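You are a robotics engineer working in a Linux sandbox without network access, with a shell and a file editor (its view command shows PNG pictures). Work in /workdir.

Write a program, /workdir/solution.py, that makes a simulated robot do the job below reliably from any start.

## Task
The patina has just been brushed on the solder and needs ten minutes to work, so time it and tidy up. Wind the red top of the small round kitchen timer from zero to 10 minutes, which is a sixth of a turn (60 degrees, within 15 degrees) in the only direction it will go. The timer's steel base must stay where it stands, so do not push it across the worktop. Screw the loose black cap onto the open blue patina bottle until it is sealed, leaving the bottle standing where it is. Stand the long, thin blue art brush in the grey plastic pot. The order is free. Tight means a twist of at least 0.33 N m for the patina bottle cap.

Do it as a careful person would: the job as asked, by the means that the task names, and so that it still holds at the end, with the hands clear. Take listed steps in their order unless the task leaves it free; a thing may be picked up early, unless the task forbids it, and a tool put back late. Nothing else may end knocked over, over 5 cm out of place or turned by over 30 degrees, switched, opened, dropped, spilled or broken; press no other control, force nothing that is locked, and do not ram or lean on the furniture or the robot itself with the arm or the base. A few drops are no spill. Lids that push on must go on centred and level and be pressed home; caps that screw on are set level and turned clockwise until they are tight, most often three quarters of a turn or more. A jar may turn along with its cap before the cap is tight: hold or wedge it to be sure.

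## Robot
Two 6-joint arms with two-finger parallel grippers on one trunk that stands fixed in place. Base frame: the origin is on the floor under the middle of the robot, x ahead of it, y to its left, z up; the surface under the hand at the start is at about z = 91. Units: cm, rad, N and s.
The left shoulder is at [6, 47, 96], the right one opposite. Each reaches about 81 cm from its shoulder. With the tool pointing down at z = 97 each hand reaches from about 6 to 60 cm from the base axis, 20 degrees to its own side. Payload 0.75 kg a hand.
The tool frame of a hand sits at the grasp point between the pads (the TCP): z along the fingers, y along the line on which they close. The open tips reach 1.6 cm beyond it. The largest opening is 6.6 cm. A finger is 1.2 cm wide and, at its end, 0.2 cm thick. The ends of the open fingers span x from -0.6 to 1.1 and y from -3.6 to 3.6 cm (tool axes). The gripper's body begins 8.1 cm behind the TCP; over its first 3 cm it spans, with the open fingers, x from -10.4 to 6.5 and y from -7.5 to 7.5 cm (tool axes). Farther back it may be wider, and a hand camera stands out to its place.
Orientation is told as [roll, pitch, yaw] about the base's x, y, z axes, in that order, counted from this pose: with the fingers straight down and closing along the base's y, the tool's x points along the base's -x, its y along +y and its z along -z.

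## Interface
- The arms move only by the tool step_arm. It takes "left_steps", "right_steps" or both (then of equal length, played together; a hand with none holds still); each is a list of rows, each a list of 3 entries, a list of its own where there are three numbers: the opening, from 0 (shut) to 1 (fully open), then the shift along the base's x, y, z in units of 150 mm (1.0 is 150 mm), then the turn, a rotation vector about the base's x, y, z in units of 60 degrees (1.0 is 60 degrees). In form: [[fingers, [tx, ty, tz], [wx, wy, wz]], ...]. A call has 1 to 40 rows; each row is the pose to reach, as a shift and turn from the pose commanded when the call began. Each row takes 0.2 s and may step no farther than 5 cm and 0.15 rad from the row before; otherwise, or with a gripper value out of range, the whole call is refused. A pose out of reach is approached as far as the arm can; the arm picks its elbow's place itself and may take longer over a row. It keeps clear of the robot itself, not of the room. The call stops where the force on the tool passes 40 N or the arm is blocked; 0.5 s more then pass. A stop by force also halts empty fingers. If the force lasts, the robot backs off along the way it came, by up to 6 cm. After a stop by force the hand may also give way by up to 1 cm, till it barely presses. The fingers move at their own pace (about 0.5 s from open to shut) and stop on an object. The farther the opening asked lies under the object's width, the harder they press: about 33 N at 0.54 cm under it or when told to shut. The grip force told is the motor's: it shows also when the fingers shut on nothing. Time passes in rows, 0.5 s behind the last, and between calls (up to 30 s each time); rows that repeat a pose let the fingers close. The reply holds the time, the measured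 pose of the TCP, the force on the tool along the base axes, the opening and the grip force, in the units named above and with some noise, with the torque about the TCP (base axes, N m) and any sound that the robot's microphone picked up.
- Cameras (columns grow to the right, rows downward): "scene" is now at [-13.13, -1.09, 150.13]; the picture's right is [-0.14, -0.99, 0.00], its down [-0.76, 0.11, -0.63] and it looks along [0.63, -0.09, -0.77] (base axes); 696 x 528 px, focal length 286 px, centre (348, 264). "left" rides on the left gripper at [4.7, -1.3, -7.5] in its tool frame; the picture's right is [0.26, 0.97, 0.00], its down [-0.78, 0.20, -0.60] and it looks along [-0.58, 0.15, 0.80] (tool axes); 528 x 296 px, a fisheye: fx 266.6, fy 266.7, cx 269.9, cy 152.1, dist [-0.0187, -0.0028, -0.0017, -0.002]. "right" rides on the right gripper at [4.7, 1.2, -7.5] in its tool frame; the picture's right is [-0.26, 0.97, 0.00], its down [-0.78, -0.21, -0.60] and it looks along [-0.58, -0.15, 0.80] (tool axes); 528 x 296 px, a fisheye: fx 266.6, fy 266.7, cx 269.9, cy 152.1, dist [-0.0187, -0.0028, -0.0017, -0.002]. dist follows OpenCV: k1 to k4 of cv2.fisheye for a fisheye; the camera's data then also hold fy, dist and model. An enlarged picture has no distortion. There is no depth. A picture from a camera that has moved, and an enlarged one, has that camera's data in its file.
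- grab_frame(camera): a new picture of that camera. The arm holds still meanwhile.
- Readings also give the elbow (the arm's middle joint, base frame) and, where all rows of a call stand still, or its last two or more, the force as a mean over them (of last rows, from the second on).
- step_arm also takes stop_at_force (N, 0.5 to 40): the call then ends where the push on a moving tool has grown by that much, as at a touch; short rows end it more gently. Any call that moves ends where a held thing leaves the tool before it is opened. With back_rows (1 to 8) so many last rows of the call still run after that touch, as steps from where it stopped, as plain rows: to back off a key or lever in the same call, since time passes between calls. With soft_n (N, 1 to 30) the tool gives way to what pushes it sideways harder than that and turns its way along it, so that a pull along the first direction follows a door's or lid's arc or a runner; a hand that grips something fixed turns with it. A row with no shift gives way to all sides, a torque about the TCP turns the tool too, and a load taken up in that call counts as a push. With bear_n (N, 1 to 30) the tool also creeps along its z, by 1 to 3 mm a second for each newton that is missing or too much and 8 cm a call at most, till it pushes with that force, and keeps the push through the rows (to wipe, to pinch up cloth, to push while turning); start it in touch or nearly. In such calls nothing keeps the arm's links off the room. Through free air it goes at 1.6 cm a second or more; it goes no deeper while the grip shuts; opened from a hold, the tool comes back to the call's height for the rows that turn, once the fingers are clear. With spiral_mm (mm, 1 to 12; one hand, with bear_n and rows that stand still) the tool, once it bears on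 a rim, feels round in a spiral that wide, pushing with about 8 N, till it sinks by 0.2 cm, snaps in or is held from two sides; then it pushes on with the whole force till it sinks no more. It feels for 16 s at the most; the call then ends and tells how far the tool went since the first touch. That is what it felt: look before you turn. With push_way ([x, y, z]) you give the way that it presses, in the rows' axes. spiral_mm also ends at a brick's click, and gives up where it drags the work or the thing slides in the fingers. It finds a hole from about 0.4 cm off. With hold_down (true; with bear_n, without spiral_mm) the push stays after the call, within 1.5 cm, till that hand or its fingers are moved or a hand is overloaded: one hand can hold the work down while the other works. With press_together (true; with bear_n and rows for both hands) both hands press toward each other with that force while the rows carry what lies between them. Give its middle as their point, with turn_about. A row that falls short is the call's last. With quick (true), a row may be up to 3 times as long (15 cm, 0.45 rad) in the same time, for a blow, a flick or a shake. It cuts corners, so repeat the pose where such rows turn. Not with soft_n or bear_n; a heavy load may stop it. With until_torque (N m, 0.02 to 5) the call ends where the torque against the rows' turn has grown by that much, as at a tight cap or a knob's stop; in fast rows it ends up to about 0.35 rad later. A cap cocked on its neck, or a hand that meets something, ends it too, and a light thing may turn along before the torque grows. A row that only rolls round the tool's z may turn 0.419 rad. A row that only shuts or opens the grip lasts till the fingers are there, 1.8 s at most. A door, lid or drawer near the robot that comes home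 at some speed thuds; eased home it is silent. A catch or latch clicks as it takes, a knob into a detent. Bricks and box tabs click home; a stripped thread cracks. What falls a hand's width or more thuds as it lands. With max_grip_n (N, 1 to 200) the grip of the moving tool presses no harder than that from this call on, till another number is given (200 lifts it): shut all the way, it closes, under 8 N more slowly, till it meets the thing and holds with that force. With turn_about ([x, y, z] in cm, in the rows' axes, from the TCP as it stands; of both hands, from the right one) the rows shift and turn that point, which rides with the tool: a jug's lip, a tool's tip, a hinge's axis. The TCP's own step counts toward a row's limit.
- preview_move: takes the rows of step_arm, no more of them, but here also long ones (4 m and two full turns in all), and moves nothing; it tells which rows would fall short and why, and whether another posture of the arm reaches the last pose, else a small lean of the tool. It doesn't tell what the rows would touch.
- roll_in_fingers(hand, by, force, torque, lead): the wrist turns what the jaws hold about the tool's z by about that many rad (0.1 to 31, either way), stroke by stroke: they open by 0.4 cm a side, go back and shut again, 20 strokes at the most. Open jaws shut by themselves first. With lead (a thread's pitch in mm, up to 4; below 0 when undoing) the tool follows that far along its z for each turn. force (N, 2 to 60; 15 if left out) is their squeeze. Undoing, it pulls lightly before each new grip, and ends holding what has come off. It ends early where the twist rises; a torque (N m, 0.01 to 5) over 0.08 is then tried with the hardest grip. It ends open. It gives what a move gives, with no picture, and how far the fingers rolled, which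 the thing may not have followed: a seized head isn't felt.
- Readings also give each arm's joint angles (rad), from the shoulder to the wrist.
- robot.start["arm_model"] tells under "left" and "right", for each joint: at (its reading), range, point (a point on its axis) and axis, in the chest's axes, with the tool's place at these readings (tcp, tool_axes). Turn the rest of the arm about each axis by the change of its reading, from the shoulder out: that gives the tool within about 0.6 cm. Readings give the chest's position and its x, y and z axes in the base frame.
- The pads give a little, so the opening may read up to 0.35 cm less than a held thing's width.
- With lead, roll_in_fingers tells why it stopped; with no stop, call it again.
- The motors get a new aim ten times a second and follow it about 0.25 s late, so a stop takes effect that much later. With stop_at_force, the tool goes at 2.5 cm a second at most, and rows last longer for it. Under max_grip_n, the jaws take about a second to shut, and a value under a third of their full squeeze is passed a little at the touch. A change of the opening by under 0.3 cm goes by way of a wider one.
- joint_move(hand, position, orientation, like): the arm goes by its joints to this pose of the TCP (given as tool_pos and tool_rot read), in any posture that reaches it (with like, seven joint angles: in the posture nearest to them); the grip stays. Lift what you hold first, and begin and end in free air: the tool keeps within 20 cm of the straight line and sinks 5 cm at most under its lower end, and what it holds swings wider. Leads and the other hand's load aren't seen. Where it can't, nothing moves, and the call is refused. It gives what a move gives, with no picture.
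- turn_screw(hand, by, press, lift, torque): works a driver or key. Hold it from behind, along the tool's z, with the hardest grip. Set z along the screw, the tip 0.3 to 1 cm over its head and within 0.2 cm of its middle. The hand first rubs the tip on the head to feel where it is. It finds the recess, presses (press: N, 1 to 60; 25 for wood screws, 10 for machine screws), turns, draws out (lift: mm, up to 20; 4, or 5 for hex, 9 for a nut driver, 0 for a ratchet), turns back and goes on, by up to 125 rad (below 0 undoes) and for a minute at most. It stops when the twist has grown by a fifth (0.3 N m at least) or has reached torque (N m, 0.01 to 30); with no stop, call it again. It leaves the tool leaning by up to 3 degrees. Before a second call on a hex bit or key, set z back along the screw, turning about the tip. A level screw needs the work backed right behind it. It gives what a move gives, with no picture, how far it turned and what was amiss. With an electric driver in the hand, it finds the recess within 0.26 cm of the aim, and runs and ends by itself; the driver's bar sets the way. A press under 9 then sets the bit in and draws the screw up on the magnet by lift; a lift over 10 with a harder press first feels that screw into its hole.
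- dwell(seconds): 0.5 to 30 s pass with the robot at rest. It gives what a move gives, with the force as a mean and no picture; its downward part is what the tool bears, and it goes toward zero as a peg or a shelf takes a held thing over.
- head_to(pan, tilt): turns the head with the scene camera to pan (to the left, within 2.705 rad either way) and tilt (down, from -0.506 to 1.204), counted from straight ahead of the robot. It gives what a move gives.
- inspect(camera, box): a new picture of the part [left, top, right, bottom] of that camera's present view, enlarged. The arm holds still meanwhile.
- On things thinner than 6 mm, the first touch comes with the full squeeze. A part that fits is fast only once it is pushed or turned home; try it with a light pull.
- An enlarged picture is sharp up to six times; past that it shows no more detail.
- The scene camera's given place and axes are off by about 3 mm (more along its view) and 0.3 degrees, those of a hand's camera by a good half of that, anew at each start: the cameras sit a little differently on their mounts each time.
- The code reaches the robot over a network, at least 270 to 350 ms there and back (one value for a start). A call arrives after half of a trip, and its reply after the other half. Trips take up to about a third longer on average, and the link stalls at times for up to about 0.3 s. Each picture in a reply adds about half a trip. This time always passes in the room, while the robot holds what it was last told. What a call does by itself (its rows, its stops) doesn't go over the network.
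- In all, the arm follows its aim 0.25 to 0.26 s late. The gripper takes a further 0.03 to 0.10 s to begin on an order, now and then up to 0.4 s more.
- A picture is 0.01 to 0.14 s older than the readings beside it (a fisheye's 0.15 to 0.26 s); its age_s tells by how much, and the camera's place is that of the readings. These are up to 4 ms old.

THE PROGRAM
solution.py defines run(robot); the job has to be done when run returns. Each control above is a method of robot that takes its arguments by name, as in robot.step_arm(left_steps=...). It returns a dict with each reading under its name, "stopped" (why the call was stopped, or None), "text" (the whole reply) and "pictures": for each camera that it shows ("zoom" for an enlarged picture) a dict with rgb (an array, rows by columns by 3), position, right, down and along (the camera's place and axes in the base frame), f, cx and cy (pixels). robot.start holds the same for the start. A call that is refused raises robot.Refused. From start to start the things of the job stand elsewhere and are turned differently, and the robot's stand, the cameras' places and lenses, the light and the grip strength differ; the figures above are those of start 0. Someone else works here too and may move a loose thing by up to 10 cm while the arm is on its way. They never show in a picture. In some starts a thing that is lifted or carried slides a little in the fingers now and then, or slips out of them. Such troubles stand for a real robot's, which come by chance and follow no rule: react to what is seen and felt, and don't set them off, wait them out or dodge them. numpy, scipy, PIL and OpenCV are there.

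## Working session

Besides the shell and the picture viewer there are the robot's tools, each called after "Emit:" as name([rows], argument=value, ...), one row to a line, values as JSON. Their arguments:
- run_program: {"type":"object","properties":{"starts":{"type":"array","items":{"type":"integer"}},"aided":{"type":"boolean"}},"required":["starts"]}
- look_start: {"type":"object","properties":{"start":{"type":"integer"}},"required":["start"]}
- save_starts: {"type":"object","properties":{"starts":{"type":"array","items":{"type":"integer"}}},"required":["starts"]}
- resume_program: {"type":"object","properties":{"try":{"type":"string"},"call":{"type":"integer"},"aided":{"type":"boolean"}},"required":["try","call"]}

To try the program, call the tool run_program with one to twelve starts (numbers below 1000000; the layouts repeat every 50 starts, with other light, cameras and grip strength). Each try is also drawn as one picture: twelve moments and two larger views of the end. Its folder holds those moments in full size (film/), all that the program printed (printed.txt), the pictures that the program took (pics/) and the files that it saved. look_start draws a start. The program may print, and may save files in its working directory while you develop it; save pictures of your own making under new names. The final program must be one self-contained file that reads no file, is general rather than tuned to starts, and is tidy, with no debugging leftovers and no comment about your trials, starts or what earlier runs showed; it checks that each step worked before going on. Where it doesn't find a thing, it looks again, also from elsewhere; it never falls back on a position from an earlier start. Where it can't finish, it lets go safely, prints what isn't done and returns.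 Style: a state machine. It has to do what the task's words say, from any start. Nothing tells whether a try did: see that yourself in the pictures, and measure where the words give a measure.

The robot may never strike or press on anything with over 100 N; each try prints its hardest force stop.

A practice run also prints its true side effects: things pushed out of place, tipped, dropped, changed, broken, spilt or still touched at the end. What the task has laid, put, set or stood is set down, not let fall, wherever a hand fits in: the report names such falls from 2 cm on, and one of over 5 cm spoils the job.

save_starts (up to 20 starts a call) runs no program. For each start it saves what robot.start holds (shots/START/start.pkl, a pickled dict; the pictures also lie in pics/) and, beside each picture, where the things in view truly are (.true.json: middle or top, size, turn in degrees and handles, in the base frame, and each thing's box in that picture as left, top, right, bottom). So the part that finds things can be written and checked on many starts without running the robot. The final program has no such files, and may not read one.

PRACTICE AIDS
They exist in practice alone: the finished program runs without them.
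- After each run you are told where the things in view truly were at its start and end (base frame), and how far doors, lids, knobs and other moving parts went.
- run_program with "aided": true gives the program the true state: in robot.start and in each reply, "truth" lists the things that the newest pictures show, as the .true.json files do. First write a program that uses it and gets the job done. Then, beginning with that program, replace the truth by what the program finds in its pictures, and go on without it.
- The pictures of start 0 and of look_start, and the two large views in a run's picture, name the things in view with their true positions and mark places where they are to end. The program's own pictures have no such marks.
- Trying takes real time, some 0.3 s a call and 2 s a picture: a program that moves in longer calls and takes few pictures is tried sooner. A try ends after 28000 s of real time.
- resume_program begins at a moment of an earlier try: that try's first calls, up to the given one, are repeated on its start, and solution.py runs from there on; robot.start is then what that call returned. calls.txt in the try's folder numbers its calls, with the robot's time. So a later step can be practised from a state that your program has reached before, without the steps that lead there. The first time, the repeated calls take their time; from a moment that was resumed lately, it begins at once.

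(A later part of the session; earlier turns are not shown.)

```bash
cd /workdir && ls && wc -l src/*.py && cat dev/build.py && cat src/job.py
```

```text
dev
pics
runs
shots
solution.py
src
start0
  341 src/arm.py
  168 src/cam.py
  148 src/geo.py
  639 src/job.py
  225 src/plan.py
  339 src/things.py
   43 src/tracing.py
 1903 total
"""build.py dev|final : joins the parts into solution.py"""
import sys,re
mode=sys.argv[1]; out=[]
for part in ('geo','cam','things','arm','plan','job'):
    lines=open(f'/workdir/src/{part}.py').read().split('\n')
    lines=[l for l in lines if not (l.endswith('# DEV') and (mode=='final' or 'import *' in l))]
    out.append('\n'.join(lines).strip('\n'))
s='\n\n\n'.join(out)+'\n'
if mode=='dev': s=s.replace('from tracing import',"import sys; sys.path.insert(0,'/workdir/src')\nfrom tracing import")
s=re.sub(r'\n{4,}','\n\n\n',s)
compile(s,'solution.py','exec'); open('/workdir/solution.py','w').write(s); print(len(s.split('\n')),'lines')
from plan import *  # DEV

# ---------------------------------------------------------------- keeping track of the things

LOOKS = {"timer": [TIMER], "pot": [POT], "bottle": [OPEN_BOTTLE, CAPPED_BOTTLE], "cap": [CAP]}
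LEAST_OUTLINE = {"timer": 0.6, "pot": 0.5, "bottle": 0.55, "cap": 0.65}
THREAD_LEAD = 0.3 / (2 * np.pi)
SEALING_TWIST = 0.33


class Scene:
    """Where the things were last seen."""

    def __init__(self, rig):
        self.rig = rig
        self.shapes = {}
        self.brush = None

    def place(self, name):
        return self.rig.obstacles[name][0]

    def note(self, name, shape, xy):
        self.shapes[name] = shape
        self.rig.obstacles[name] = (xy, shape.bulk)

    def survey(self):
        """With the arms out of the way, maps the worktop and finds what the head can see on it."""
        rig = self.rig
        for arm in rig.arms.values():
            arm.park()
        if rig.overview is None:
            rig.call("head_to", pan=0.0, tilt=0.8)
        rig.overview = rig.picture("scene")
        views = [rig.close_up(above(xy, 0), 0.28 * rig.overview.focal[0])
                 for xy in ((42, -28), (42, 30), (42, 0), (68, -10), (68, 33))]
        for view in views:
            rig.worktop.add(view)
        self.brush = find_brush(views, 5.5)
        rig.obstacles, self.shapes = {}, {}
        for name in LOOKS:
            if name != "cap" or self.shapes.get("bottle") is not CAPPED_BOTTLE:
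                self.spot(name, rig.overview, rig.close_up)
        if "pot" in self.shapes and stands_in_pot(rig.close_up(above(self.place("pot"), 11)), self.place("pot")):
            rig.obstacles["brush"] = (self.place("pot"), STANDING_BRUSH)
        trace("survey", {k: v[0] for k, v in rig.obstacles.items()}, self.shapes.get("bottle") is CAPPED_BOTTLE, self.brush and (self.brush.at(11.25), self.brush.axis), find_brush.info)  # DEV

    def spot(self, name, view, enlarge, near=None):
        """Looks for a thing by its colour, and makes sure by its outline in an enlarged picture."""
        _, radius, height = LOOKS[name][0].core
        for guess in likely_places(view, LOOKS[name][0], near):
            zoom = enlarge(above(guess, height))
            fits = [(*fit_round(zoom, shape, fit_round(zoom, shape, guess, 1.3 * radius)[0], 0.8), shape)
                    for shape in LOOKS[name]]
            xy, seen, shape = max(fits, key=lambda fit: fit[1])
            trace("   spot", name, guess, xy, [round(fit[1], 2) for fit in fits])  # DEV
            if seen > LEAST_OUTLINE[name]:
                self.note(name, shape, xy)
                return True
        return False

    def hand_views(self, first):
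        """Pictures from the hands: behind one thing that may hide others from the head, then all over."""
        rig = self.rig
        spots = [np.array(xy, float) for xy in product((36, 55), (-30, -8, 14, 36))]
        if first in rig.obstacles:
            behind = rig.overview.on_plane(rig.overview.project(above(self.place(first), 8)))[:2]
            spots = sorted(spots + [behind], key=lambda xy: np.linalg.norm(xy - behind))
        for xy in spots:
            arm = rig.arms["left" if xy[1] > 0 else "right"]
            rig.arms[OTHER[arm.hand]].park()
            plan = plan_look(arm, xy)
            if plan:
                arm.fly_over(plan.path[0])
                arm.ease_to(plan.path[0])
                yield arm, arm.look()

    def find(self, name):
        if name in self.shapes:
            return self.place(name)
        for arm, view in self.hand_views("bottle"):
            if self.spot(name, view, lambda point: arm.zoom(view, point)):
                return self.place(name)
        raise Setback(f"the {name} was not found")

    def find_brush(self):
        if self.brush is None:
            self.brush = next(filter(None, (find_brush([view], 9.0) for _, view in self.hand_views("pot"))), None)
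        if self.brush is None:
            raise Setback("the brush was not found")
        return self.brush

    def check_unmoved(self):
        """Makes sure from the head that no thing has turned up somewhere else."""
        view = self.rig.picture("scene")
        for name, shape in list(self.shapes.items()):
            old = self.place(name)
            if colour_patch(view, shape, old[None, None])[0, 0] < 0.45:
                moved = self.spot(name, view, self.rig.close_up, old) and np.linalg.norm(self.place(name) - old) > 1.5
                if moved:
                    raise Moved(f"the {name} has moved")
                self.note(name, shape, old)

    def sight(self, view, name, least=0.45):
        """A thing's exact place, from a close view that shows at least this share of its outline."""
        xy, seen = fit_round(view, self.shapes[name], self.place(name))
        trace("   sight", name, xy - self.place(name), seen)  # DEV
        if seen < least:
            raise Moved(f"the {name} is not where it was")
        self.note(name, self.shapes[name], xy)
        return xy


class HeldCap:
    """How the cap sits in the fingers, in the tool's frame, as the hand's camera measures it."""

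    def __init__(self, arm, xy):
        self.arm = arm
        self.fit = arm.pose.inv() @ Pose(above(xy, 0), np.eye(3))
        self.depth_scale = 1.0

    @property
    def middle(self):
        camera = self.arm.mount.p
        return camera + self.depth_scale * (self.fit(CAP_ON_TABLE * EZ) - camera)

    @property
    def height(self):
        return self.arm.pose(self.middle)[2] - TABLE_Z

    @property
    def tilt(self):
        """The hand's tilt at which the cap is level."""
        return np.arctan2(-self.fit.R[0, 2], -self.fit.R[2, 2])

    def carried_to(self, xy, height, yaw):
        axes = tool_axes(yaw, self.tilt)
        return Pose(above(xy, height) - axes @ self.middle, axes)

    def measure(self, view):
        arm = self.arm
        tool = view.pose @ arm.mount.inv()
        zoom = arm.zoom(view, tool(self.middle), 100)
        zoom.pose = tool.inv() @ zoom.pose
        swivelled = fit_held_cap(zoom, self.fit, 0.2)[0]
        self.fit, seen = fit_held_cap(zoom, swivelled if swivelled.gap(self.fit)[1] > 0.065 else self.fit, 0.0)
        if seen < 0.55 or arm.width < 2.6:
            raise Setback("the cap is not properly in the fingers")
        trace("held", self.middle, self.depth_scale, np.degrees(self.tilt), seen, arm.width)  # DEV

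    def correct(self, error):
        """The cap's size in a picture tells its distance only roughly; a touch at a known height tells more."""
        self.depth_scale = np.clip(self.depth_scale + np.clip(error / 9, -0.02, 0.02), 0.96, 1.04)


class Screwing:
    """Turning the gripped cap about the neck at xy, from the pose in which the hand came to it."""

    def __init__(self, plan, entry, xy):
        self.plan, self.arm, self.entry, self.xy = plan, plan.arm, entry, xy
        self.angle = self.turned = 0.0

    def at(self, angle):
        return self.entry.turned(-angle, self.xy).shifted(-THREAD_LEAD * min(self.turned, 3.5) * EZ)

    def twists(self, most, press):
        """Turns clockwise to most rad in all, gripping anew as needed; yields the twist at each step."""
        arm, plan, twist = self.arm, self.plan, 0.0
        while self.turned < most - 0.05:
            if self.angle > plan.onward - 0.04:
                self.let_go(max(-plan.back, self.angle - min(most - self.turned + 0.1, 2.5)))
                arm.settle(self.at(self.angle), 0.12, 2)
                arm.squeeze("cap")
            step = min(0.07 if twist > 0.25 else 0.25, most - self.turned, plan.onward - self.angle)
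            angles = np.linspace(self.angle, self.angle + step, int(step / 0.065) + 2)[1:]
            arm.glide(map(self.at, angles), hold=0, free=False, press=press)
            self.turned, self.angle = self.turned + step, self.angle + step
            moment, fingers = arm.reading("moment"), arm.read.R[:, 2]
            twist = (moment[2] + moment @ fingers / fingers[2]) / 2
            trace("screw", self.angle, self.turned, "twist", twist, moment[2], arm.pose.p - self.at(self.angle).p, screwed())  # DEV
            yield twist

    def run_on(self, most):
        """Turns the cap down its free thread, bearing on it so that the worktop holds the bottle still."""
        self.arm.glide([self.at(self.angle)], free=False, press=7)
        self.entry = self.entry.shifted((self.arm.pose.p - self.at(self.angle).p) * EZ)
        if any(twist > 2 * SEALING_TWIST for twist in self.twists(most, 11)):
            raise Setback("the cap jams on the neck")

    def let_go(self, angle=0.0):
        """Opens the fingers and turns them back to this angle."""
        self.arm.relax()
        self.arm.grip(CAP_OPENING)
        self.arm.glide(map(self.at, np.linspace(self.angle, angle, 10)), swing=0.13)
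        self.angle = angle


# ---------------------------------------------------------------- the job

STANDING_BRUSH = [(10.0, 21.5)]
SMALL_LIFT = 1.1 * EZ
SEATING_OFFSETS = [(0, 0), (0, 0), (0, 0), (-0.13, 0), (0.13, 0), (0, 0.12), (0, -0.12), (-0.26, 0), (0.26, 0)]
CALIBRATION_LOOKS = [(0.0, (40, 22)), (0.8, (50, 0))]
TEN_MINUTES = np.radians(60.0)
RUN_DOWN = np.radians(0.1)
TRIES = 5


class State(Enum):
    SURVEY = auto()
    PICK_CAP = auto()
    SEAT_CAP = auto()
    HOLD_BOTTLE = auto()
    FETCH_BOTTLE = auto()
    TIGHTEN_CAP = auto()
    RETURN_BOTTLE = auto()
    PICK_BRUSH = auto()
    FETCH_BRUSH = auto()
    STAND_BRUSH = auto()
    WIND_TIMER = auto()
    LOOK_AGAIN = auto()
    LET_GO = auto()
    DONE = auto()


def needed(plan, purpose):
    if plan is None:
        raise Setback(f"no way was found to {purpose}")
    trace("plan", purpose, plan.arm.hand, plan.cost, plan.path[0], "tilt", np.arccos(-plan.poses[0].R[2, 2]), {k: round(v, 2) for k, v in plan.__dict__.items() if isinstance(v, float)})  # DEV
    return plan


class Job:
    """The state machine. Each state is a method that returns the next state or raises a Setback."""

    def __init__(self, robot):
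        self.rig = Rig(robot)
        self.scene = Scene(self.rig)
        self.left, self.right = self.rig.arms["left"], self.rig.arms["right"]
        self.chore = None
        self.setbacks = {chore: [] for chore in (None, "cap", "bottle", "brush", "timer")}
        self.sealed = False
        self.bottle_home = None
        self.fetches = 0
        self.held_cap = self.held_brush = self.picked_up = None
        self.wound, self.wound_at = 0.0, 0.0

    def run(self):
        state = State.SURVEY
        for _ in range(150):
            trace("STATE", state.name)  # DEV
            if state is State.DONE:
                break
            try:
                state = getattr(self, state.name.lower())()
            except Setback as setback:
                print(f"{state.name}: {setback}")
                trace("SETBACK", state.name, setback)  # DEV
                self.setbacks[self.chore].append(setback)
                state = State.LOOK_AGAIN if self.picked_up and isinstance(setback, Moved) else State.LET_GO
        for chore in self.left_to_do():
            print(f"Not done: {chore}")

    # ------------------------------------------------------------ deciding

    def timer_reading(self):
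        return max(self.wound - RUN_DOWN * (self.rig.readings["t"] - self.wound_at), 0.0)

    def left_to_do(self):
        astray = self.bottle_home is not None
        undone = {"cap": not self.sealed, "bottle": astray, "brush": "brush" not in self.rig.obstacles,
                  "timer": self.timer_reading() < TEN_MINUTES - np.radians(10)}
        return [chore for chore in undone if undone[chore]]

    def survey(self):
        self.chore = None
        if len(self.setbacks[None]) >= TRIES:
            return State.DONE
        self.scene.survey()
        chores = [chore for chore in self.left_to_do() if len(self.setbacks[chore]) < TRIES]
        if chores == ["brush", "timer"] and not self.timer_can_wait():
            chores.reverse()
        if not chores:
            return State.DONE
        self.chore = chores[0]
        if self.chore == "cap":
            self.scene.find("bottle")
            return State.HOLD_BOTTLE if self.scene.shapes["bottle"] is CAPPED_BOTTLE else State.PICK_CAP
        return {"bottle": State.RETURN_BOTTLE, "brush": State.PICK_BRUSH, "timer": State.WIND_TIMER}[self.chore]

    def timer_can_wait(self):
        """The timer is best wound last, as it runs down, unless the standing brush would be in the way."""
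        if self.timer_reading() > TEN_MINUTES * 0.6 or not {"pot", "timer"} <= set(self.scene.shapes):
            return True
        at_once = cost_of(self.winding_plan(TEN_MINUTES))
        with self.rig.supposing("brush", self.scene.place("pot"), STANDING_BRUSH):
            return cost_of(self.winding_plan(TEN_MINUTES)) <= at_once + 1.0

    def look_again(self):
        """Still carrying the cap or the brush, draws back and finds where the bottle or the pot now stands."""
        plan, scene = self.picked_up, self.scene
        name, onward = ("bottle", State.SEAT_CAP) if self.chore == "cap" else ("pot", State.STAND_BRUSH)
        plan.arm.withdraw()
        plan.arm.fly_over(plan.path[0])
        found = scene.spot(name, self.rig.picture("scene"), self.rig.close_up, scene.place(name))
        return onward if found and len(self.setbacks[self.chore]) < TRIES else State.LET_GO

    def put_back(self, pick):
        """Lowers what is carried onto the free bit of worktop that is nearest to where it came from."""
        arm, plans = pick.arm, []
        for distance, angle in product((0, 3, 6, 10), np.arange(8) * np.pi / 4):
            poses = [pose.shifted(distance * heading(angle) + 0.1 * EZ) for pose in pick.poses]
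            load = np.column_stack([poses[1](arm.load[:, :3]), arm.load[:, 3]])
            if all(post_gap(load, xy, *bulk[0]) > -0.5 for xy, bulk in self.rig.obstacles.values()):
                plans.append(Plan(distance * (2 - self.rig.worktop.bare(load)), poses))
        plan = needed(best_plan(arm, plans, arm.width + 2.0), "put it back")
        arm.withdraw()
        arm.fly_over(plan.path[0])
< truncated lines 345-351 >
... hands and backs them off."""
        pick, self.picked_up = self.picked_up, None
        if pick and pick.arm.width > 0.35:
            with suppress(Setback):
                self.put_back(pick)
        for arm in (self.right, self.left):
            with suppress(Setback):
                arm.load = arm.load[:0]
                if arm.opening == 0:
                    arm.grip(min(arm.width + 2.0, FULL_OPENING))
                arm.park()
        return State.SURVEY

    # ------------------------------------------------------------ taking hold

    def approach(self, plan, opening=None):
        """Brings the hand to the plan's first pose and gives its picture from there."""
        arm = plan.arm
        if opening is not None and opening != arm.opening:
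            arm.grip(opening)
        arm.fly_over(plan.path[0])
        arm.look()
        self.scene.check_unmoved()
        arm.ease_to(arm.posture_near(plan.poses[0], plan.path[0]))
        return arm.look()

    def close_in(self, plan, opening, grasp):
        """Brings the fingers round a thing, looking on the way; grasp(view) is the pose to end in."""
        arm = plan.arm
        goal = grasp(self.approach(plan, opening))
        arm.way_out = HOVER
        arm.settle(Pose(goal(0.55 * HOVER), goal.R), 0.15, 3)
        goal = grasp(arm.look())
        arm.glide([goal], pace=0.6, free=False)
        arm.settle(goal, 0.15, 2)
        trace("closed in", arm.pose.p - goal.p)  # DEV
        if arm.pose.gap(goal)[0] > 0.45:
            raise Setback("the fingers did not get round the thing")
        return goal

    # ------------------------------------------------------------ the cap

    def pick_cap(self):
        arm, scene = self.right, self.scene
        cap = scene.find("cap")
        plan = needed(plan_cap_pick(arm, cap, scene.place("bottle")), "pick up the cap")
        axes = plan.poses[0].R
        self.close_in(plan, CAP_OPENING, lambda view: cap_grasp(scene.sight(view, "cap"), CAP_ON_TABLE, axes))
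        self.held_cap = HeldCap(arm, scene.place("cap"))
        arm.squeeze("cap")
        del scene.shapes["cap"], self.rig.obstacles["cap"]
        self.picked_up, arm.load = plan, np.array([[*self.held_cap.middle, 1.8]])
        arm.withdraw()
        return State.SEAT_CAP

    def seat_cap(self):
        """Brings the cap over the neck and tries it there, aiming anew each time, until its thread catches."""
        arm, scene, cap, pick = self.right, self.scene, self.held_cap, self.picked_up
        cap.measure(arm.look())
        plan = needed(plan_screwing(arm, scene.place("bottle"), [cap.tilt]), "set the cap on")
        yaw = np.arctan2(-plan.poses[0].R[0, 1], plan.poses[0].R[1, 1])

        def take_aim(view):
            cap.measure(view)
            return scene.sight(arm.zoom(view, above(scene.place("bottle"), 13.5)), "bottle", 0.28)

        neck = take_aim(self.approach(plan))
        arm.way_out = 0.6 * HOVER
        arm.glide([cap.carried_to(neck, CAP_ON_RIM + 1.5, yaw)])
        for ahead, aside in SEATING_OFFSETS:
            xy = take_aim(arm.look()) + (rot_z(yaw) @ (ahead, aside, 0))[:2]
            arm.settle(cap.carried_to(xy, CAP_ON_RIM + 0.5, yaw), 0.08)
            trace("over", arm.pose(cap.middle) - above(scene.place("bottle"), 0), screwed())  # DEV
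            self.picked_up = None
            if self.start_thread(plan, xy, yaw):
                arm.load, arm.way_out = arm.load[:0], HOVER
                arm.park()
                self.check_capped()
                return State.HOLD_BOTTLE
            self.picked_up = pick
        raise Setback("the cap does not go over the neck")

    def start_thread(self, plan, xy, yaw):
        """Lowers the cap and, if it sinks over the neck, turns it. Lets go only if a light pull finds it fast."""
        arm, cap = self.right, self.held_cap
        seated = cap.carried_to(xy, CAP_SEATED, yaw)
        arm.glide([seated], pace=0.2, free=False)
        if cap.height > CAP_SEATED + 0.3:
            arm.glide([seated.turned(min(plan.back, 0.2), xy), seated], swing=0.05, free=False, press=3)
        arm.look()
        trace("lowered", arm.pose(cap.middle) - above(self.scene.place("bottle"), 0), arm.reading("ft_force"), screwed())  # DEV
        height, screwing = cap.height, Screwing(plan, seated, xy)
        if height < CAP_SEATED + 0.6:
            screwing.run_on(min(0.6, plan.onward - 0.05))
        down = arm.pose
        if not self.lift_by_cap():
            cap.correct(height - CAP_ON_RIM)
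            return False
        arm.glide([down], pace=0.3, free=False)
        screwing.run_on(1.4)
        screwing.let_go()
        return True

    def lift_by_cap(self):
        """Raises the gripped cap a little; tells whether the bottle came up with it."""
        arm = self.right
        before = arm.look()
        arm.glide([arm.pose.shifted(SMALL_LIFT)], pace=0.3, free=False)
        kept = outline_kept(before, arm.look(), BOTTLE_SHOULDER, self.scene.place("bottle"))
        trace("lifted", kept, screwed())  # DEV
        return kept > 0.8

    def check_capped(self):
        scene = self.scene
        view = self.rig.close_up(above(scene.place("bottle"), 11))
        (_, still_open), (xy, capped) = [fit_round(view, shape, scene.place("bottle")) for shape in LOOKS["bottle"]]
        trace("capped?", xy, still_open, capped)  # DEV
        if capped < max(still_open, 0.45):
            raise Setback("the cap does not show on the bottle")
        scene.note("bottle", CAPPED_BOTTLE, xy)

    def grip_cap_on_bottle(self, plan):
        axes = plan.poses[0].R
        pose = self.close_in(plan, CAP_OPENING,
                             lambda view: cap_grasp(self.scene.sight(view, "bottle"), CAP_SEATED - 0.1, axes))
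        plan.arm.squeeze("cap")
        return pose

    def hold_bottle(self):
        arm, scene = self.left, self.scene
        planned_for = scene.place("bottle")
        if cost_of(plan_hold(arm, planned_for)) > 3.5:
            return State.FETCH_BOTTLE
        for tilt, spot in CALIBRATION_LOOKS:
            look = plan_look(arm, spot, [tilt])
            if look and len(arm.sightings) < 2:
                arm.fly_over(look.path[0])
                arm.look()
        plan = needed(plan_hold(arm, planned_for), "hold the bottle")
        view = self.approach(plan, FULL_OPENING)
        self.check_capped()
        xy, across = scene.place("bottle"), plan.poses[1].R[:2, 1]
        from_hand, seen = fit_round(view, CAPPED_BOTTLE, xy, 0.8)
        trace("side", (from_hand - xy) @ across, seen)  # DEV
        if seen > 0.25:
            xy = xy + (from_hand - xy) @ across * across
        poses = [pose.shifted(above(xy, 0) - above(planned_for, 0)) for pose in plan.poses]
        arm.way_out = HOVER
        arm.glide(poses)
        arm.settle(poses[1], 0.15, 2)
        arm.squeeze("bottle", 7)
        arm.squeeze("bottle")
        self.check_capped()
        return State.TIGHTEN_CAP

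    def tighten_cap(self):
        plan = needed(plan_screwing(self.right, self.scene.place("bottle")), "turn the cap")
        screwing = Screwing(plan, self.grip_cap_on_bottle(plan), self.scene.place("bottle"))
        twists = np.zeros(0)
        for twist in screwing.twists(9.0, 5):
            twists = np.append(twists, twist)
            if np.sum(twists > 1.5 * SEALING_TWIST) >= 2 or np.sum(twists > 1.25 * SEALING_TWIST) >= 5:
                break
        else:
            raise Setback("the cap turns without getting tight")
        print(f"The cap is tight at {twists.max():.2f} N m")
        self.sealed = True
        screwing.let_go()
        self.right.park()
        self.left.grip(FULL_OPENING)
        return State.SURVEY

    def fetch_bottle(self):
        """Brings the capped bottle just far enough for the left hand to hold it; it is put back after."""
        xy = self.scene.place("bottle")
        spots = [xy + distance * heading(angle)[:2]
                 for distance in np.arange(1.5, 20, 1.5) for angle in np.arange(16) * np.pi / 8]
        spots.sort(key=lambda spot: np.linalg.norm(spot - xy) - 12 * self.rig.worktop.bare(circle(spot, 6.0, 0)))
        for spot in spots:
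            with self.rig.supposing("bottle", spot, CAPPED_BOTTLE.bulk):
                will_do = (np.linalg.norm(spot - shoulder("left")[:2]) < 80 and plan_carry(self.right, xy, spot)
                           and cost_of(plan_hold(self.left, spot)) < 2.0)
            if will_do:
                self.bottle_home = xy if self.bottle_home is None else self.bottle_home
                self.carry_bottle(spot)
                return State.HOLD_BOTTLE
        raise Setback("the left hand cannot get at the bottle")

    def return_bottle(self):
        self.scene.find("bottle")
        self.carry_bottle(self.bottle_home)
        self.bottle_home = None
        return State.SURVEY

    def carry_bottle(self, spot):
        arm, scene = self.right, self.scene
        pose = self.grip_cap_on_bottle(needed(plan_carry(arm, scene.place("bottle"), spot), "shift the bottle"))
        if not self.lift_by_cap():
            arm.glide([pose], pace=0.3, free=False)
            raise Setback("the bottle does not come up with its cap")
        goal = pose.shifted(above(spot, 0) - above(scene.place("bottle"), 0))
        arm.glide([goal.shifted(SMALL_LIFT)], pace=0.7, free=False)
        arm.glide([goal], pace=0.3, free=False)
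        arm.grip(CAP_OPENING)
        scene.note("bottle", CAPPED_BOTTLE, spot)
        arm.park()
        self.check_capped()

    # ------------------------------------------------------------ the brush

    def grip_brush(self, plan):
        def grasp(view):
            old = self.scene.brush  # DEV
            self.scene.brush = find_brush([view], 3.5, self.scene.brush)
            trace("   brush", self.scene.brush and (self.scene.brush.at(plan.distance) - old.at(plan.distance), np.cross(old.axis, self.scene.brush.axis)[2]), find_brush.info)  # DEV
            if self.scene.brush is None:
                raise Moved("the brush is not where it was")
            return brush_grasp(self.scene.brush, plan.distance, plan.poses[0].R)

        pose = self.close_in(plan, BRUSH_OPENING, grasp)
        plan.arm.glide([pose], free=False, press=4)
        trace("touch", plan.arm.pose.p - pose.p, plan.arm.reading("ft_force"))  # DEV
        self.held_brush = self.scene.brush.moved(plan.arm.pose.inv())
        plan.arm.squeeze("brush")
        return pose

    def brush_plan(self, brush):
        pot = self.scene.place("pot")
        return plan_brush_pick(self.left, brush, (13.5, 14.5), lambda plan: cost_of(plan_standing(self.left, plan.held, pot)))

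    def pick_brush(self):
        self.scene.find("pot")
        plan = self.brush_plan(self.scene.find_brush())
        if cost_of(plan) > 3.5 and self.fetches < 3:
            return State.FETCH_BRUSH
        self.grip_brush(needed(plan, "pick up the brush"))
        self.picked_up = plan
        self.left.load = np.column_stack([self.held_brush.at(np.linspace(0, BRUSH_LENGTH, 9)), np.ones(9)])
        self.left.withdraw()
        return State.STAND_BRUSH

    def fetch_brush(self):
        """Draws a brush that lies too far off, or too awkwardly, to where it can be taken more easily."""
        arm = self.left
        plan = needed(plan_brush_pick(arm, self.scene.brush, (12, 10, 8, 15, 6, 4)), "reach the brush")
        goals = list(islice(places_for_brush(plan), 12))
        if not goals:
            raise Setback("there is no better place for the brush")
        goal = next((goal for goal in goals if cost_of(self.brush_plan(plan.held.moved(goal))) < 2.5), goals[0])
        pose = self.grip_brush(plan)
        arm.glide([pose.shifted(SMALL_LIFT), goal.shifted(SMALL_LIFT), goal.shifted(0.1 * EZ)], free=False)
        arm.grip(BRUSH_OPENING)
        self.fetches += 1
        return State.SURVEY

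    def stand_brush(self):
        arm, pot = self.left, self.scene.place("pot")
        plan = needed(plan_standing(arm, self.held_brush, pot), "stand the brush in the pot")
        self.approach(plan)
        if arm.width < 0.35:
            raise Setback("the brush has left the fingers")
        held = fit_held_brush(self.rig.close_up(arm.pose(self.held_brush.at(9.0)), 95.0), arm.pose, self.held_brush)
        trace("held brush", self.held_brush.tip, held and held.tip, truth("patina brush"))  # DEV
        held, axes = held or self.held_brush, plan.poses[0].R
        shift = above(self.scene.sight(self.rig.close_up(above(pot, 6)), "pot"), 0) - above(pot, 0)
        poses = [Pose(tip + shift - axes @ held.tip, axes) for tip in plan.tips]
        arm.glide(poses[:1])
        self.picked_up, arm.way_out = None, HOVER
        arm.glide(poses[1:], free=False)
        trace("in", arm.pose.p - poses[-1].p, self.rig.close_up(above(pot, 10), 95.0) and truth("patina brush", "brush pot"))  # DEV
        arm.load = arm.load[:0]
        arm.grip(1.6)
        arm.grip(FULL_OPENING)
        return State.SURVEY

    # ------------------------------------------------------------ the timer

    def winding_plan(self, angle):
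        return min((plan_winding(arm, self.scene.place("timer"), angle) for arm in (self.left, self.right)), key=cost_of)

    def read_dial(self):
        view = self.rig.close_up(above(self.scene.place("timer"), 4))
        xy, seen = fit_round(view, TIMER, self.scene.place("timer"))
        return Dial(view, xy) if seen > 0.7 else None

    def wind_timer(self):
        """Turns the top while bearing down on it, so that the worktop holds the base still."""
        scene = self.scene
        scene.find("timer")
        angle = TEN_MINUTES + np.radians(3 if "brush" in self.rig.obstacles else 6) - self.timer_reading()
        plan = needed(self.winding_plan(angle) or self.winding_plan(angle / 2), "wind the timer")
        arm, before = plan.arm, self.read_dial()
        pose = self.close_in(plan, FULL_OPENING, lambda view: timer_grasp(scene.sight(view, "timer"), plan.poses[0].R))
        arm.squeeze("timer")
        pose = pose.shifted((arm.pose.p - pose.p) * EZ)
        start = arm.pose
        arc = [pose.turned(-share * plan.angle, scene.place("timer")) for share in np.linspace(0, 1, 16)]
        arm.glide(arc[:1], free=False, press=9)
        try:
            arm.glide(arc, hold=1, free=False, press=9)
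        finally:
            turned = -rotvec(arm.pose.R @ start.R.T)[2]
            self.wound, self.wound_at = self.timer_reading() + turned, self.rig.readings["t"]
        trace("wound", np.degrees(turned), arm.reading("ft_force"), arm.pose.p - arc[-1].p)  # DEV
        arm.glide(arc[-1:], hold=0, free=False)
        arm.grip(FULL_OPENING)
        arm.park()
        after = self.read_dial()
        if before and after:
            self.wound += after.turn_since(before, turned) - turned
        trace("dial", np.degrees(self.wound), truth("timer dial", "kitchen timer"))  # DEV
        return State.SURVEY


def run(robot):
    Job(robot).run()
```

```bash
cd /workdir && sed -n 340,356p src/job.py; cat src/arm.py
```

```text
        """Brings the hand to the plan's first pose and gives its picture from there."""
        arm = plan.arm
        if opening is not None and opening != arm.opening:
            arm.grip(opening)
        arm.fly_over(plan.path[0])
        arm.look()
        self.scene.check_unmoved()
        arm.ease_to(arm.posture_near(plan.poses[0], plan.path[0]))
        return arm.look()

    def close_in(self, plan, opening, grasp):
        """Brings the fingers round a thing, looking on the way; grasp(view) is the pose to end in."""
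        arm = plan.arm
        goal = grasp(self.approach(plan, opening))
        arm.way_out = HOVER
        arm.settle(Pose(goal(0.55 * HOVER), goal.R), 0.15, 3)
        goal = grasp(arm.look())
from things import *  # DEV

# ---------------------------------------------------------------- moving the arms

SHIFT_UNIT, TURN_UNIT = 15.0, np.pi / 3
JOINT_STIFFNESS = np.array([220.0, 250.0, 220.0, 80.0, 80.0, 20.0])
OFFSET_SPREAD = np.array([0.02, 0.02, 0.025, 0.04, 0.04, 0.04, 0.8, 0.6, 0.6])
STRAIGHT_ELBOW = np.pi / 2 - UPPER_ARM_ELEVATION
FLAT_CLUTTER = 0.6
GRIP_WIDTHS = {"cap": (2.6, 3.4), "bottle": (4.4, 5.5), "brush": (0.2, 1.2), "timer": (5.7, 6.5)}
FINGER_BALLS = [(0.3, 0.2, 0.9, 0.7), (0.15, 0.5, -1.0, 1.2), (0.0, 0.9, -3.3, 2.1), (0.0, 1.3, -5.5, 2.6)]
BODY_BALLS = [(0, y, -8.8, 3.1) for y in (-5.2, -1.8, 1.8, 5.2)] + [
    (-0.7, 0, -12, 3.6), (0, 0, -16, 3.6), (-5, 0, -12.5, 2.2), (-8.8, 0, -12, 3.2)]


class Setback(Exception):
    """A step did not work out."""


class OutOfReach(Setback):
    """A move was not made."""


class Moved(Setback):
    """A thing is no longer where it was seen."""


class Rig:
    """The robot, its latest readings, what the head sees, and what stands in the arms' way."""

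    def __init__(self, robot):
        self.robot = robot
        self.readings = robot.start
        self.worktop = WorktopMap()
        self.overview = None
        self.obstacles = {}
        self.arms = {hand: Arm(self, hand) for hand in SIDE}

    def call(self, name, **arguments):
        try:
            reply = getattr(self.robot, name)(**arguments)
        except self.robot.Refused as refusal:
            raise OutOfReach(f"{name} was refused: {refusal}") from refusal
        if "left_tool_pos" in reply:
            self.readings = reply
        trace_call(self, name, arguments, reply)  # DEV
        return reply

    @contextmanager
    def supposing(self, name, xy, bulk):
        """Lets plans be made as if a thing stood at xy."""
        real = self.obstacles
        self.obstacles = {**real, name: (xy, bulk)}
        try:
            yield
        finally:
            self.obstacles = real

    def picture(self, camera):
        return View(self.call("grab_frame", camera=camera)["pictures"][camera])

    def enlarge(self, camera, view, point, half):
        """An enlarged picture, 2 * half of the view's pixels in size, centred on a point."""
        middle = np.clip(view.project(point), half, view.size - half)
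        box = [int(round(v)) for v in (*(middle - half), *(middle + half))]
        return View(self.call("inspect", camera=camera, box=box)["pictures"]["zoom"])

    def close_up(self, point, half_width=56.0):
        view = self.overview
        return self.enlarge("scene", view, point, half_width * view.size / view.size[0])


class Arm:
    """One arm. Goals are true poses; the errors of its joint readings are learnt from its camera."""

    def __init__(self, rig, hand):
        self.rig, self.hand = rig, hand
        self.fitted_mount = fit_mount(View(rig.robot.start["pictures"][hand]), hand)
        self.aim = self.read
        self.opening = FULL_OPENING
        self.offsets = np.zeros(9)
        self.sightings = []
        self.friction = np.zeros((2, 6))
        self.load = np.zeros((0, 4))
        self.way_out = None
        self.supposed = None

    def reading(self, name):
        return np.array(self.rig.readings[f"{self.hand}_{name}"], float)

    @property
    def mount(self):
        return self.fitted_mount or CAMERA_MOUNT[self.hand]

    @property
    def read(self):
        axes = Rotation.from_euler("xyz", self.reading("tool_rot")).as_matrix() @ DOWN
        return Pose(self.reading("tool_pos"), axes)

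    @property
    def joints(self):
        return np.delete(self.reading("joint angles"), 2)

    @property
    def width(self):
        return float(self.reading("gripper_width"))

    @property
    def pose(self):
        return self.pose_at(self.joints).shifted(self.read.p - arm_points(self.hand, self.joints)[2].p)

    def pose_at(self, q):
        return arm_points(self.hand, q + self.offsets[:6])[2].shifted(self.offsets[6:])

    def postures(self, pose):
        return [wrap(q - self.offsets[:6]) for q in postures(self.hand, pose.shifted(-self.offsets[6:]))]

    def posture_near(self, pose, near):
        q = min(self.postures(pose), key=lambda q: np.abs(q - near).sum(), default=None)
        if q is None or np.abs(q - near).max() > 0.8:
            raise OutOfReach(f"the {self.hand} hand cannot reach {np.round(pose.p, 1)}")
        return q

    # ------------------------------------------------------------ seeing

    def look(self):
        """Takes a picture and, if it shows enough worktop, learns where the hand truly is."""
        view = self.rig.picture(self.hand)
        if self.fitted_mount is None and self.width > FULL_OPENING - 0.06:
            self.fitted_mount = fit_mount(view, self.hand)
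        before = self.pose  # DEV
        view.pose = self.pose @ self.mount
        if self.rig.worktop.locate(view):
            rounding = self.read.p - arm_points(self.hand, self.joints)[2].p
            self.learn(self.joints, (view.pose @ self.mount.inv()).shifted(-rounding))
        trace("   look", self.hand, self.pose.p - before.p, np.degrees(rotvec(self.pose.R @ before.R.T)), getattr(self.rig.worktop, "info", 0))  # DEV
        return view

    def learn(self, q, true):
        self.sightings = [s for s in self.sightings if np.abs(s[0] - q).max() > 0.1][-9:] + [(q, true)]
        weights = [1.0] * (len(self.sightings) - 1) + [6.0]

        def misfit(offsets):
            self.offsets = offsets
            errors = [offsets / OFFSET_SPREAD]
            for weight, (angles, seen) in zip(weights, self.sightings):
                pose = self.pose_at(angles)
                errors += [weight * (pose.p - seen.p) / 0.15, weight * rotvec(pose.R @ seen.R.T) / 0.007]
            return np.concatenate(errors)

        self.offsets = least_squares(misfit, self.offsets, x_scale=OFFSET_SPREAD, method="lm").x

    def zoom(self, view, point, half=85):
        """An enlarged picture round a point of the view that the hand has just taken."""
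        zoom = self.rig.enlarge(self.hand, view, point, half)
        zoom.pose = view.pose @ view.told.inv() @ zoom.told
        return zoom

    # ------------------------------------------------------------ keeping clear

    def balls(self, q, width):
        """Balls (x, y, z, radius) round the fingers, and round the rest of the arm."""
        elbow, wrist, tool = arm_points(self.hand, q + self.offsets[:6])
        hand = np.array([(x, side * (width / 2 + y), z, r) for x, y, z, r in FINGER_BALLS for side in (-1, 1)]
                        + [(5.0, CAMERA_MOUNT[self.hand].p[1], -8.4, 1.6)] + BODY_BALLS)
        links = np.vstack([np.linspace(wrist, elbow, 7), np.linspace(elbow, shoulder(self.hand), 7)[1:4]])
        balls = np.column_stack([np.vstack([tool(hand[:, :3]), links]) + self.offsets[6:],
                                 np.append(hand[:, 3], [4.2] * len(links))])
        return balls[:2 * len(FINGER_BALLS)], balls[2 * len(FINGER_BALLS):]

    def clearance(self, q, width=None, touching=None, load=None):
        """The least gap to the worktop, the things on it and the other arm. Fingers may touch one thing."""
        fingers, body = self.balls(q, max(self.opening, self.width) if width is None else width)
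        if load is not None:
            body = np.vstack([body, np.column_stack([self.pose_at(q)(load[:, :3]), load[:, 3]])])
        whole = np.vstack([fingers, body])
        other = self.rig.arms[OTHER[self.hand]]
        others = other.balls(other.joints if other.supposed is None else other.supposed, other.width)
        gaps = [np.min(body[:, 2] - body[:, 3]) - TABLE_Z - FLAT_CLUTTER, ball_gap(whole, np.vstack(others))]
        for name, (xy, bulk) in self.rig.obstacles.items():
            gaps += [post_gap(body if name == touching else whole, xy, *size) for size in bulk]
        return min(gaps)

    def wrist_gap(self, q):
        """The gap between the block that stands out from the gripper and the forearm."""
        body = self.balls(q, 0.0)[1][len(BODY_BALLS):]
        return ball_gap(body[:1], body[2:6])

    def raised(self, q, height):
        """The posture with the shoulder drawn back until the fingers are this high."""
        offset = self.pose_at(q).p - shoulder(self.hand)
        distance = np.linalg.norm(offset)
        rise = np.arcsin(min((TABLE_Z + height - shoulder(self.hand)[2]) / distance, 0.85))
        lift = max(rise - np.arcsin(offset[2] / distance), 0.0)
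        return np.array([q[0], max(q[1] - lift, JOINT_LOW[1] + 0.1), *q[2:]])

    # ------------------------------------------------------------ moving

    def send(self, aims, **options):
        """Plays commanded poses as rows."""
        aims = subdivide([self.aim] + list(aims), 4.5, 0.14)
        for first in range(0, len(aims), 21):
            rows = [[float(self.opening / FULL_OPENING), ((aim.p - self.aim.p) / SHIFT_UNIT).tolist(),
                     (rotvec(aim.R @ self.aim.R.T) / TURN_UNIT).tolist()] for aim in aims[first:first + 21]]
            self.aim = aims[first:first + 21][-1]
            stopped = self.rig.call("step_arm", **{f"{self.hand}_steps": rows}, **options)["stopped"]
            if stopped:
                self.aim = self.command(self.joints)
                raise Setback(stopped)

    def command(self, q, sense=0.0, press=0.0):
        """The pose to command so that joints turning in this sense stop at q, bearing down by press N."""
        elbow, wrist, tool = arm_points(self.hand, q)
        outward = heading(-SIDE[self.hand] * q[0])
        r_elbow, r_wrist, r_tool = [(p - shoulder(self.hand)) @ outward for p in (elbow, wrist, tool.p)]
        backward = [3, 6 + 0.45 * r_wrist + 0.3 * r_tool, 6 + 0.3 * (r_tool - r_elbow), 3, 4, 2]
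        trail = np.array([backward, [-2, 2, 0, -2, -3, -3]]) / 1000 + self.friction
        share = (1 + sense) / 2
        q_aim = q - (1 - share) * trail[0] - share * trail[1]
        if press:
            lever = np.array([arm_points(self.hand, q + step)[2].p[2] - tool.p[2] for step in np.eye(6) * 0.01])
            q_aim = q_aim - press * lever / JOINT_STIFFNESS
        return arm_points(self.hand, q_aim)[2]

    def follow(self, path, hold=1, press=0.0):
        """Goes through joint angles, leading each joint by what its friction holds it back."""
        aims, last, sense = [], self.joints, np.zeros(6)
        for q in path:
            moving = np.abs(q - last) > 0.0012
            sense = np.where(moving, np.sign(q - last), sense)
            last = np.where(moving, q, last)
            aims.append(self.command(q, sense, press))
        self.send(aims + aims[-1:] * hold + [self.command(path[-1], 0.0, press)])
        trace_follow(self, path, sense, press, hold, None)  # DEV
        return sense

    def glide(self, goals, pace=1.0, swing=0.1, hold=3, free=True, press=0.0):
        """Goes in straight lines through true poses, pace cm and swing rad a row; free of contact or not."""
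        path = [self.joints]
        for pose in subdivide([self.pose] + list(goals), pace, swing):
            path.append(self.posture_near(pose, path[-1]))
        sense = self.follow(path[1:], hold, press)
        if free:
            miss = np.clip(self.joints - path[-1], -0.008, 0.008)
            self.friction += 0.35 * miss * np.array([sense < 0, sense > 0])

    def settle(self, goal, tolerance=0.12, tries=4):
        for _ in range(tries):
            distance, angle = self.pose.gap(goal)
            if distance < tolerance and angle < 0.015:
                break
            self.glide([goal])

    def relax(self):
        """Stops pushing and twisting."""
        self.send([self.command(self.joints)])

    def grip(self, width, force=200):
        self.opening = width
        self.send([self.aim] * 2, max_grip_n=force)

    def squeeze(self, name, force=200):
        self.grip(0, force)
        trace("squeeze", name, self.width, self.reading("grip_force"))  # DEV
        if not GRIP_WIDTHS[name][0] < self.width < GRIP_WIDTHS[name][1]:
            raise Setback(f"the fingers closed to {self.width:.1f} cm, not on the {name}")

    def hop_to(self, q):
        aim = self.command(q)
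        stopped = self.rig.call("joint_move", hand=self.hand, position=aim.p.tolist(), like=np.insert(q, 2, 0).tolist(),
                                orientation=Rotation.from_matrix(aim.R @ DOWN).as_euler("xyz").tolist())["stopped"]
        self.aim = self.command(self.joints) if stopped else aim
        if stopped:
            raise Setback(stopped)

    def swing_to(self, q, longest=1.2):
        """Goes straight through the joint angles to q, in hops that keep off the straight wrist."""
        hops = np.linspace(self.joints, q, int(np.abs(q - self.joints)[:5].max() / longest) + 2)[1:-1]
        try:
            for hop in [hop for hop in hops if abs(hop[4]) > 0.15] + [q]:
                self.hop_to(hop)
        except OutOfReach:
            trace("hop refused", longest, self.joints, hop)  # DEV
            if longest < 0.1:
                raise
            self.swing_to(q, longest / 2)

    def ease_to(self, q):
        change = np.abs(q - self.joints).max()
        if change > 0.03:
            self.follow(np.linspace(self.joints, q, int(change / 0.05) + 2)[1:])

    def fly_over(self, q):
        """Rises and swings to a posture high above q, by a way that is clear."""
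        routes = []
        for height in (21, 28, 36):
            start, end = self.raised(self.joints, height), self.raised(q, height)
            gap = min(self.clearance(step, load=self.load) for step in np.linspace(start, end, 30))
            routes.append((min(gap, 3.5), -height, start, end))
        gap, _, start, end = max(routes, key=lambda route: route[:2])
        if gap < 0.5:
            raise Setback(f"the {self.hand} arm has no clear way")
        self.ease_to(start)
        self.swing_to(end)

    def withdraw(self):
        """Backs out of the thing at hand."""
        way_out, self.way_out = self.way_out, None
        if way_out is not None:
            for share in (1.0, 0.7, 0.4):
                with suppress(OutOfReach):
                    self.glide([Pose(self.pose(share * way_out), self.pose.R)], pace=1.5, hold=1, free=False)
                    break

    def park(self):
        """Goes out of the head's sight of the worktop."""
        self.withdraw()
        q = postures(self.hand, Pose([25, 55 * SIDE[self.hand], 120], DOWN))[0]
        if np.abs(q - self.joints).max() > 0.1:
            self.fly_over(q)


def subdivide(poses, pace, swing):
    """The poses after the first, with more between them so that no step is too long."""
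    steps = []
    for a, b in zip(poses, poses[1:]):
        distance, angle = a.gap(b)
        count = max(1, int(np.ceil(max(distance / pace, angle / swing))))
        steps += [a.toward(b, (i + 1) / count) for i in range(count)]
    return steps


def ball_gap(some, others):
    distances = np.linalg.norm(some[:, None, :3] - others[None, :, :3], axis=-1)
    return np.min(distances - some[:, None, 3] - others[None, :, 3])


def post_gap(balls, xy, radius, height):
    """The least gap between balls and an upright cylinder on the worktop."""
    outside = np.maximum(np.linalg.norm(balls[:, :2] - xy, axis=1) - radius, 0)
    return np.min(np.hypot(outside, np.maximum(balls[:, 2] - TABLE_Z - height, 0)) - balls[:, 3])
```

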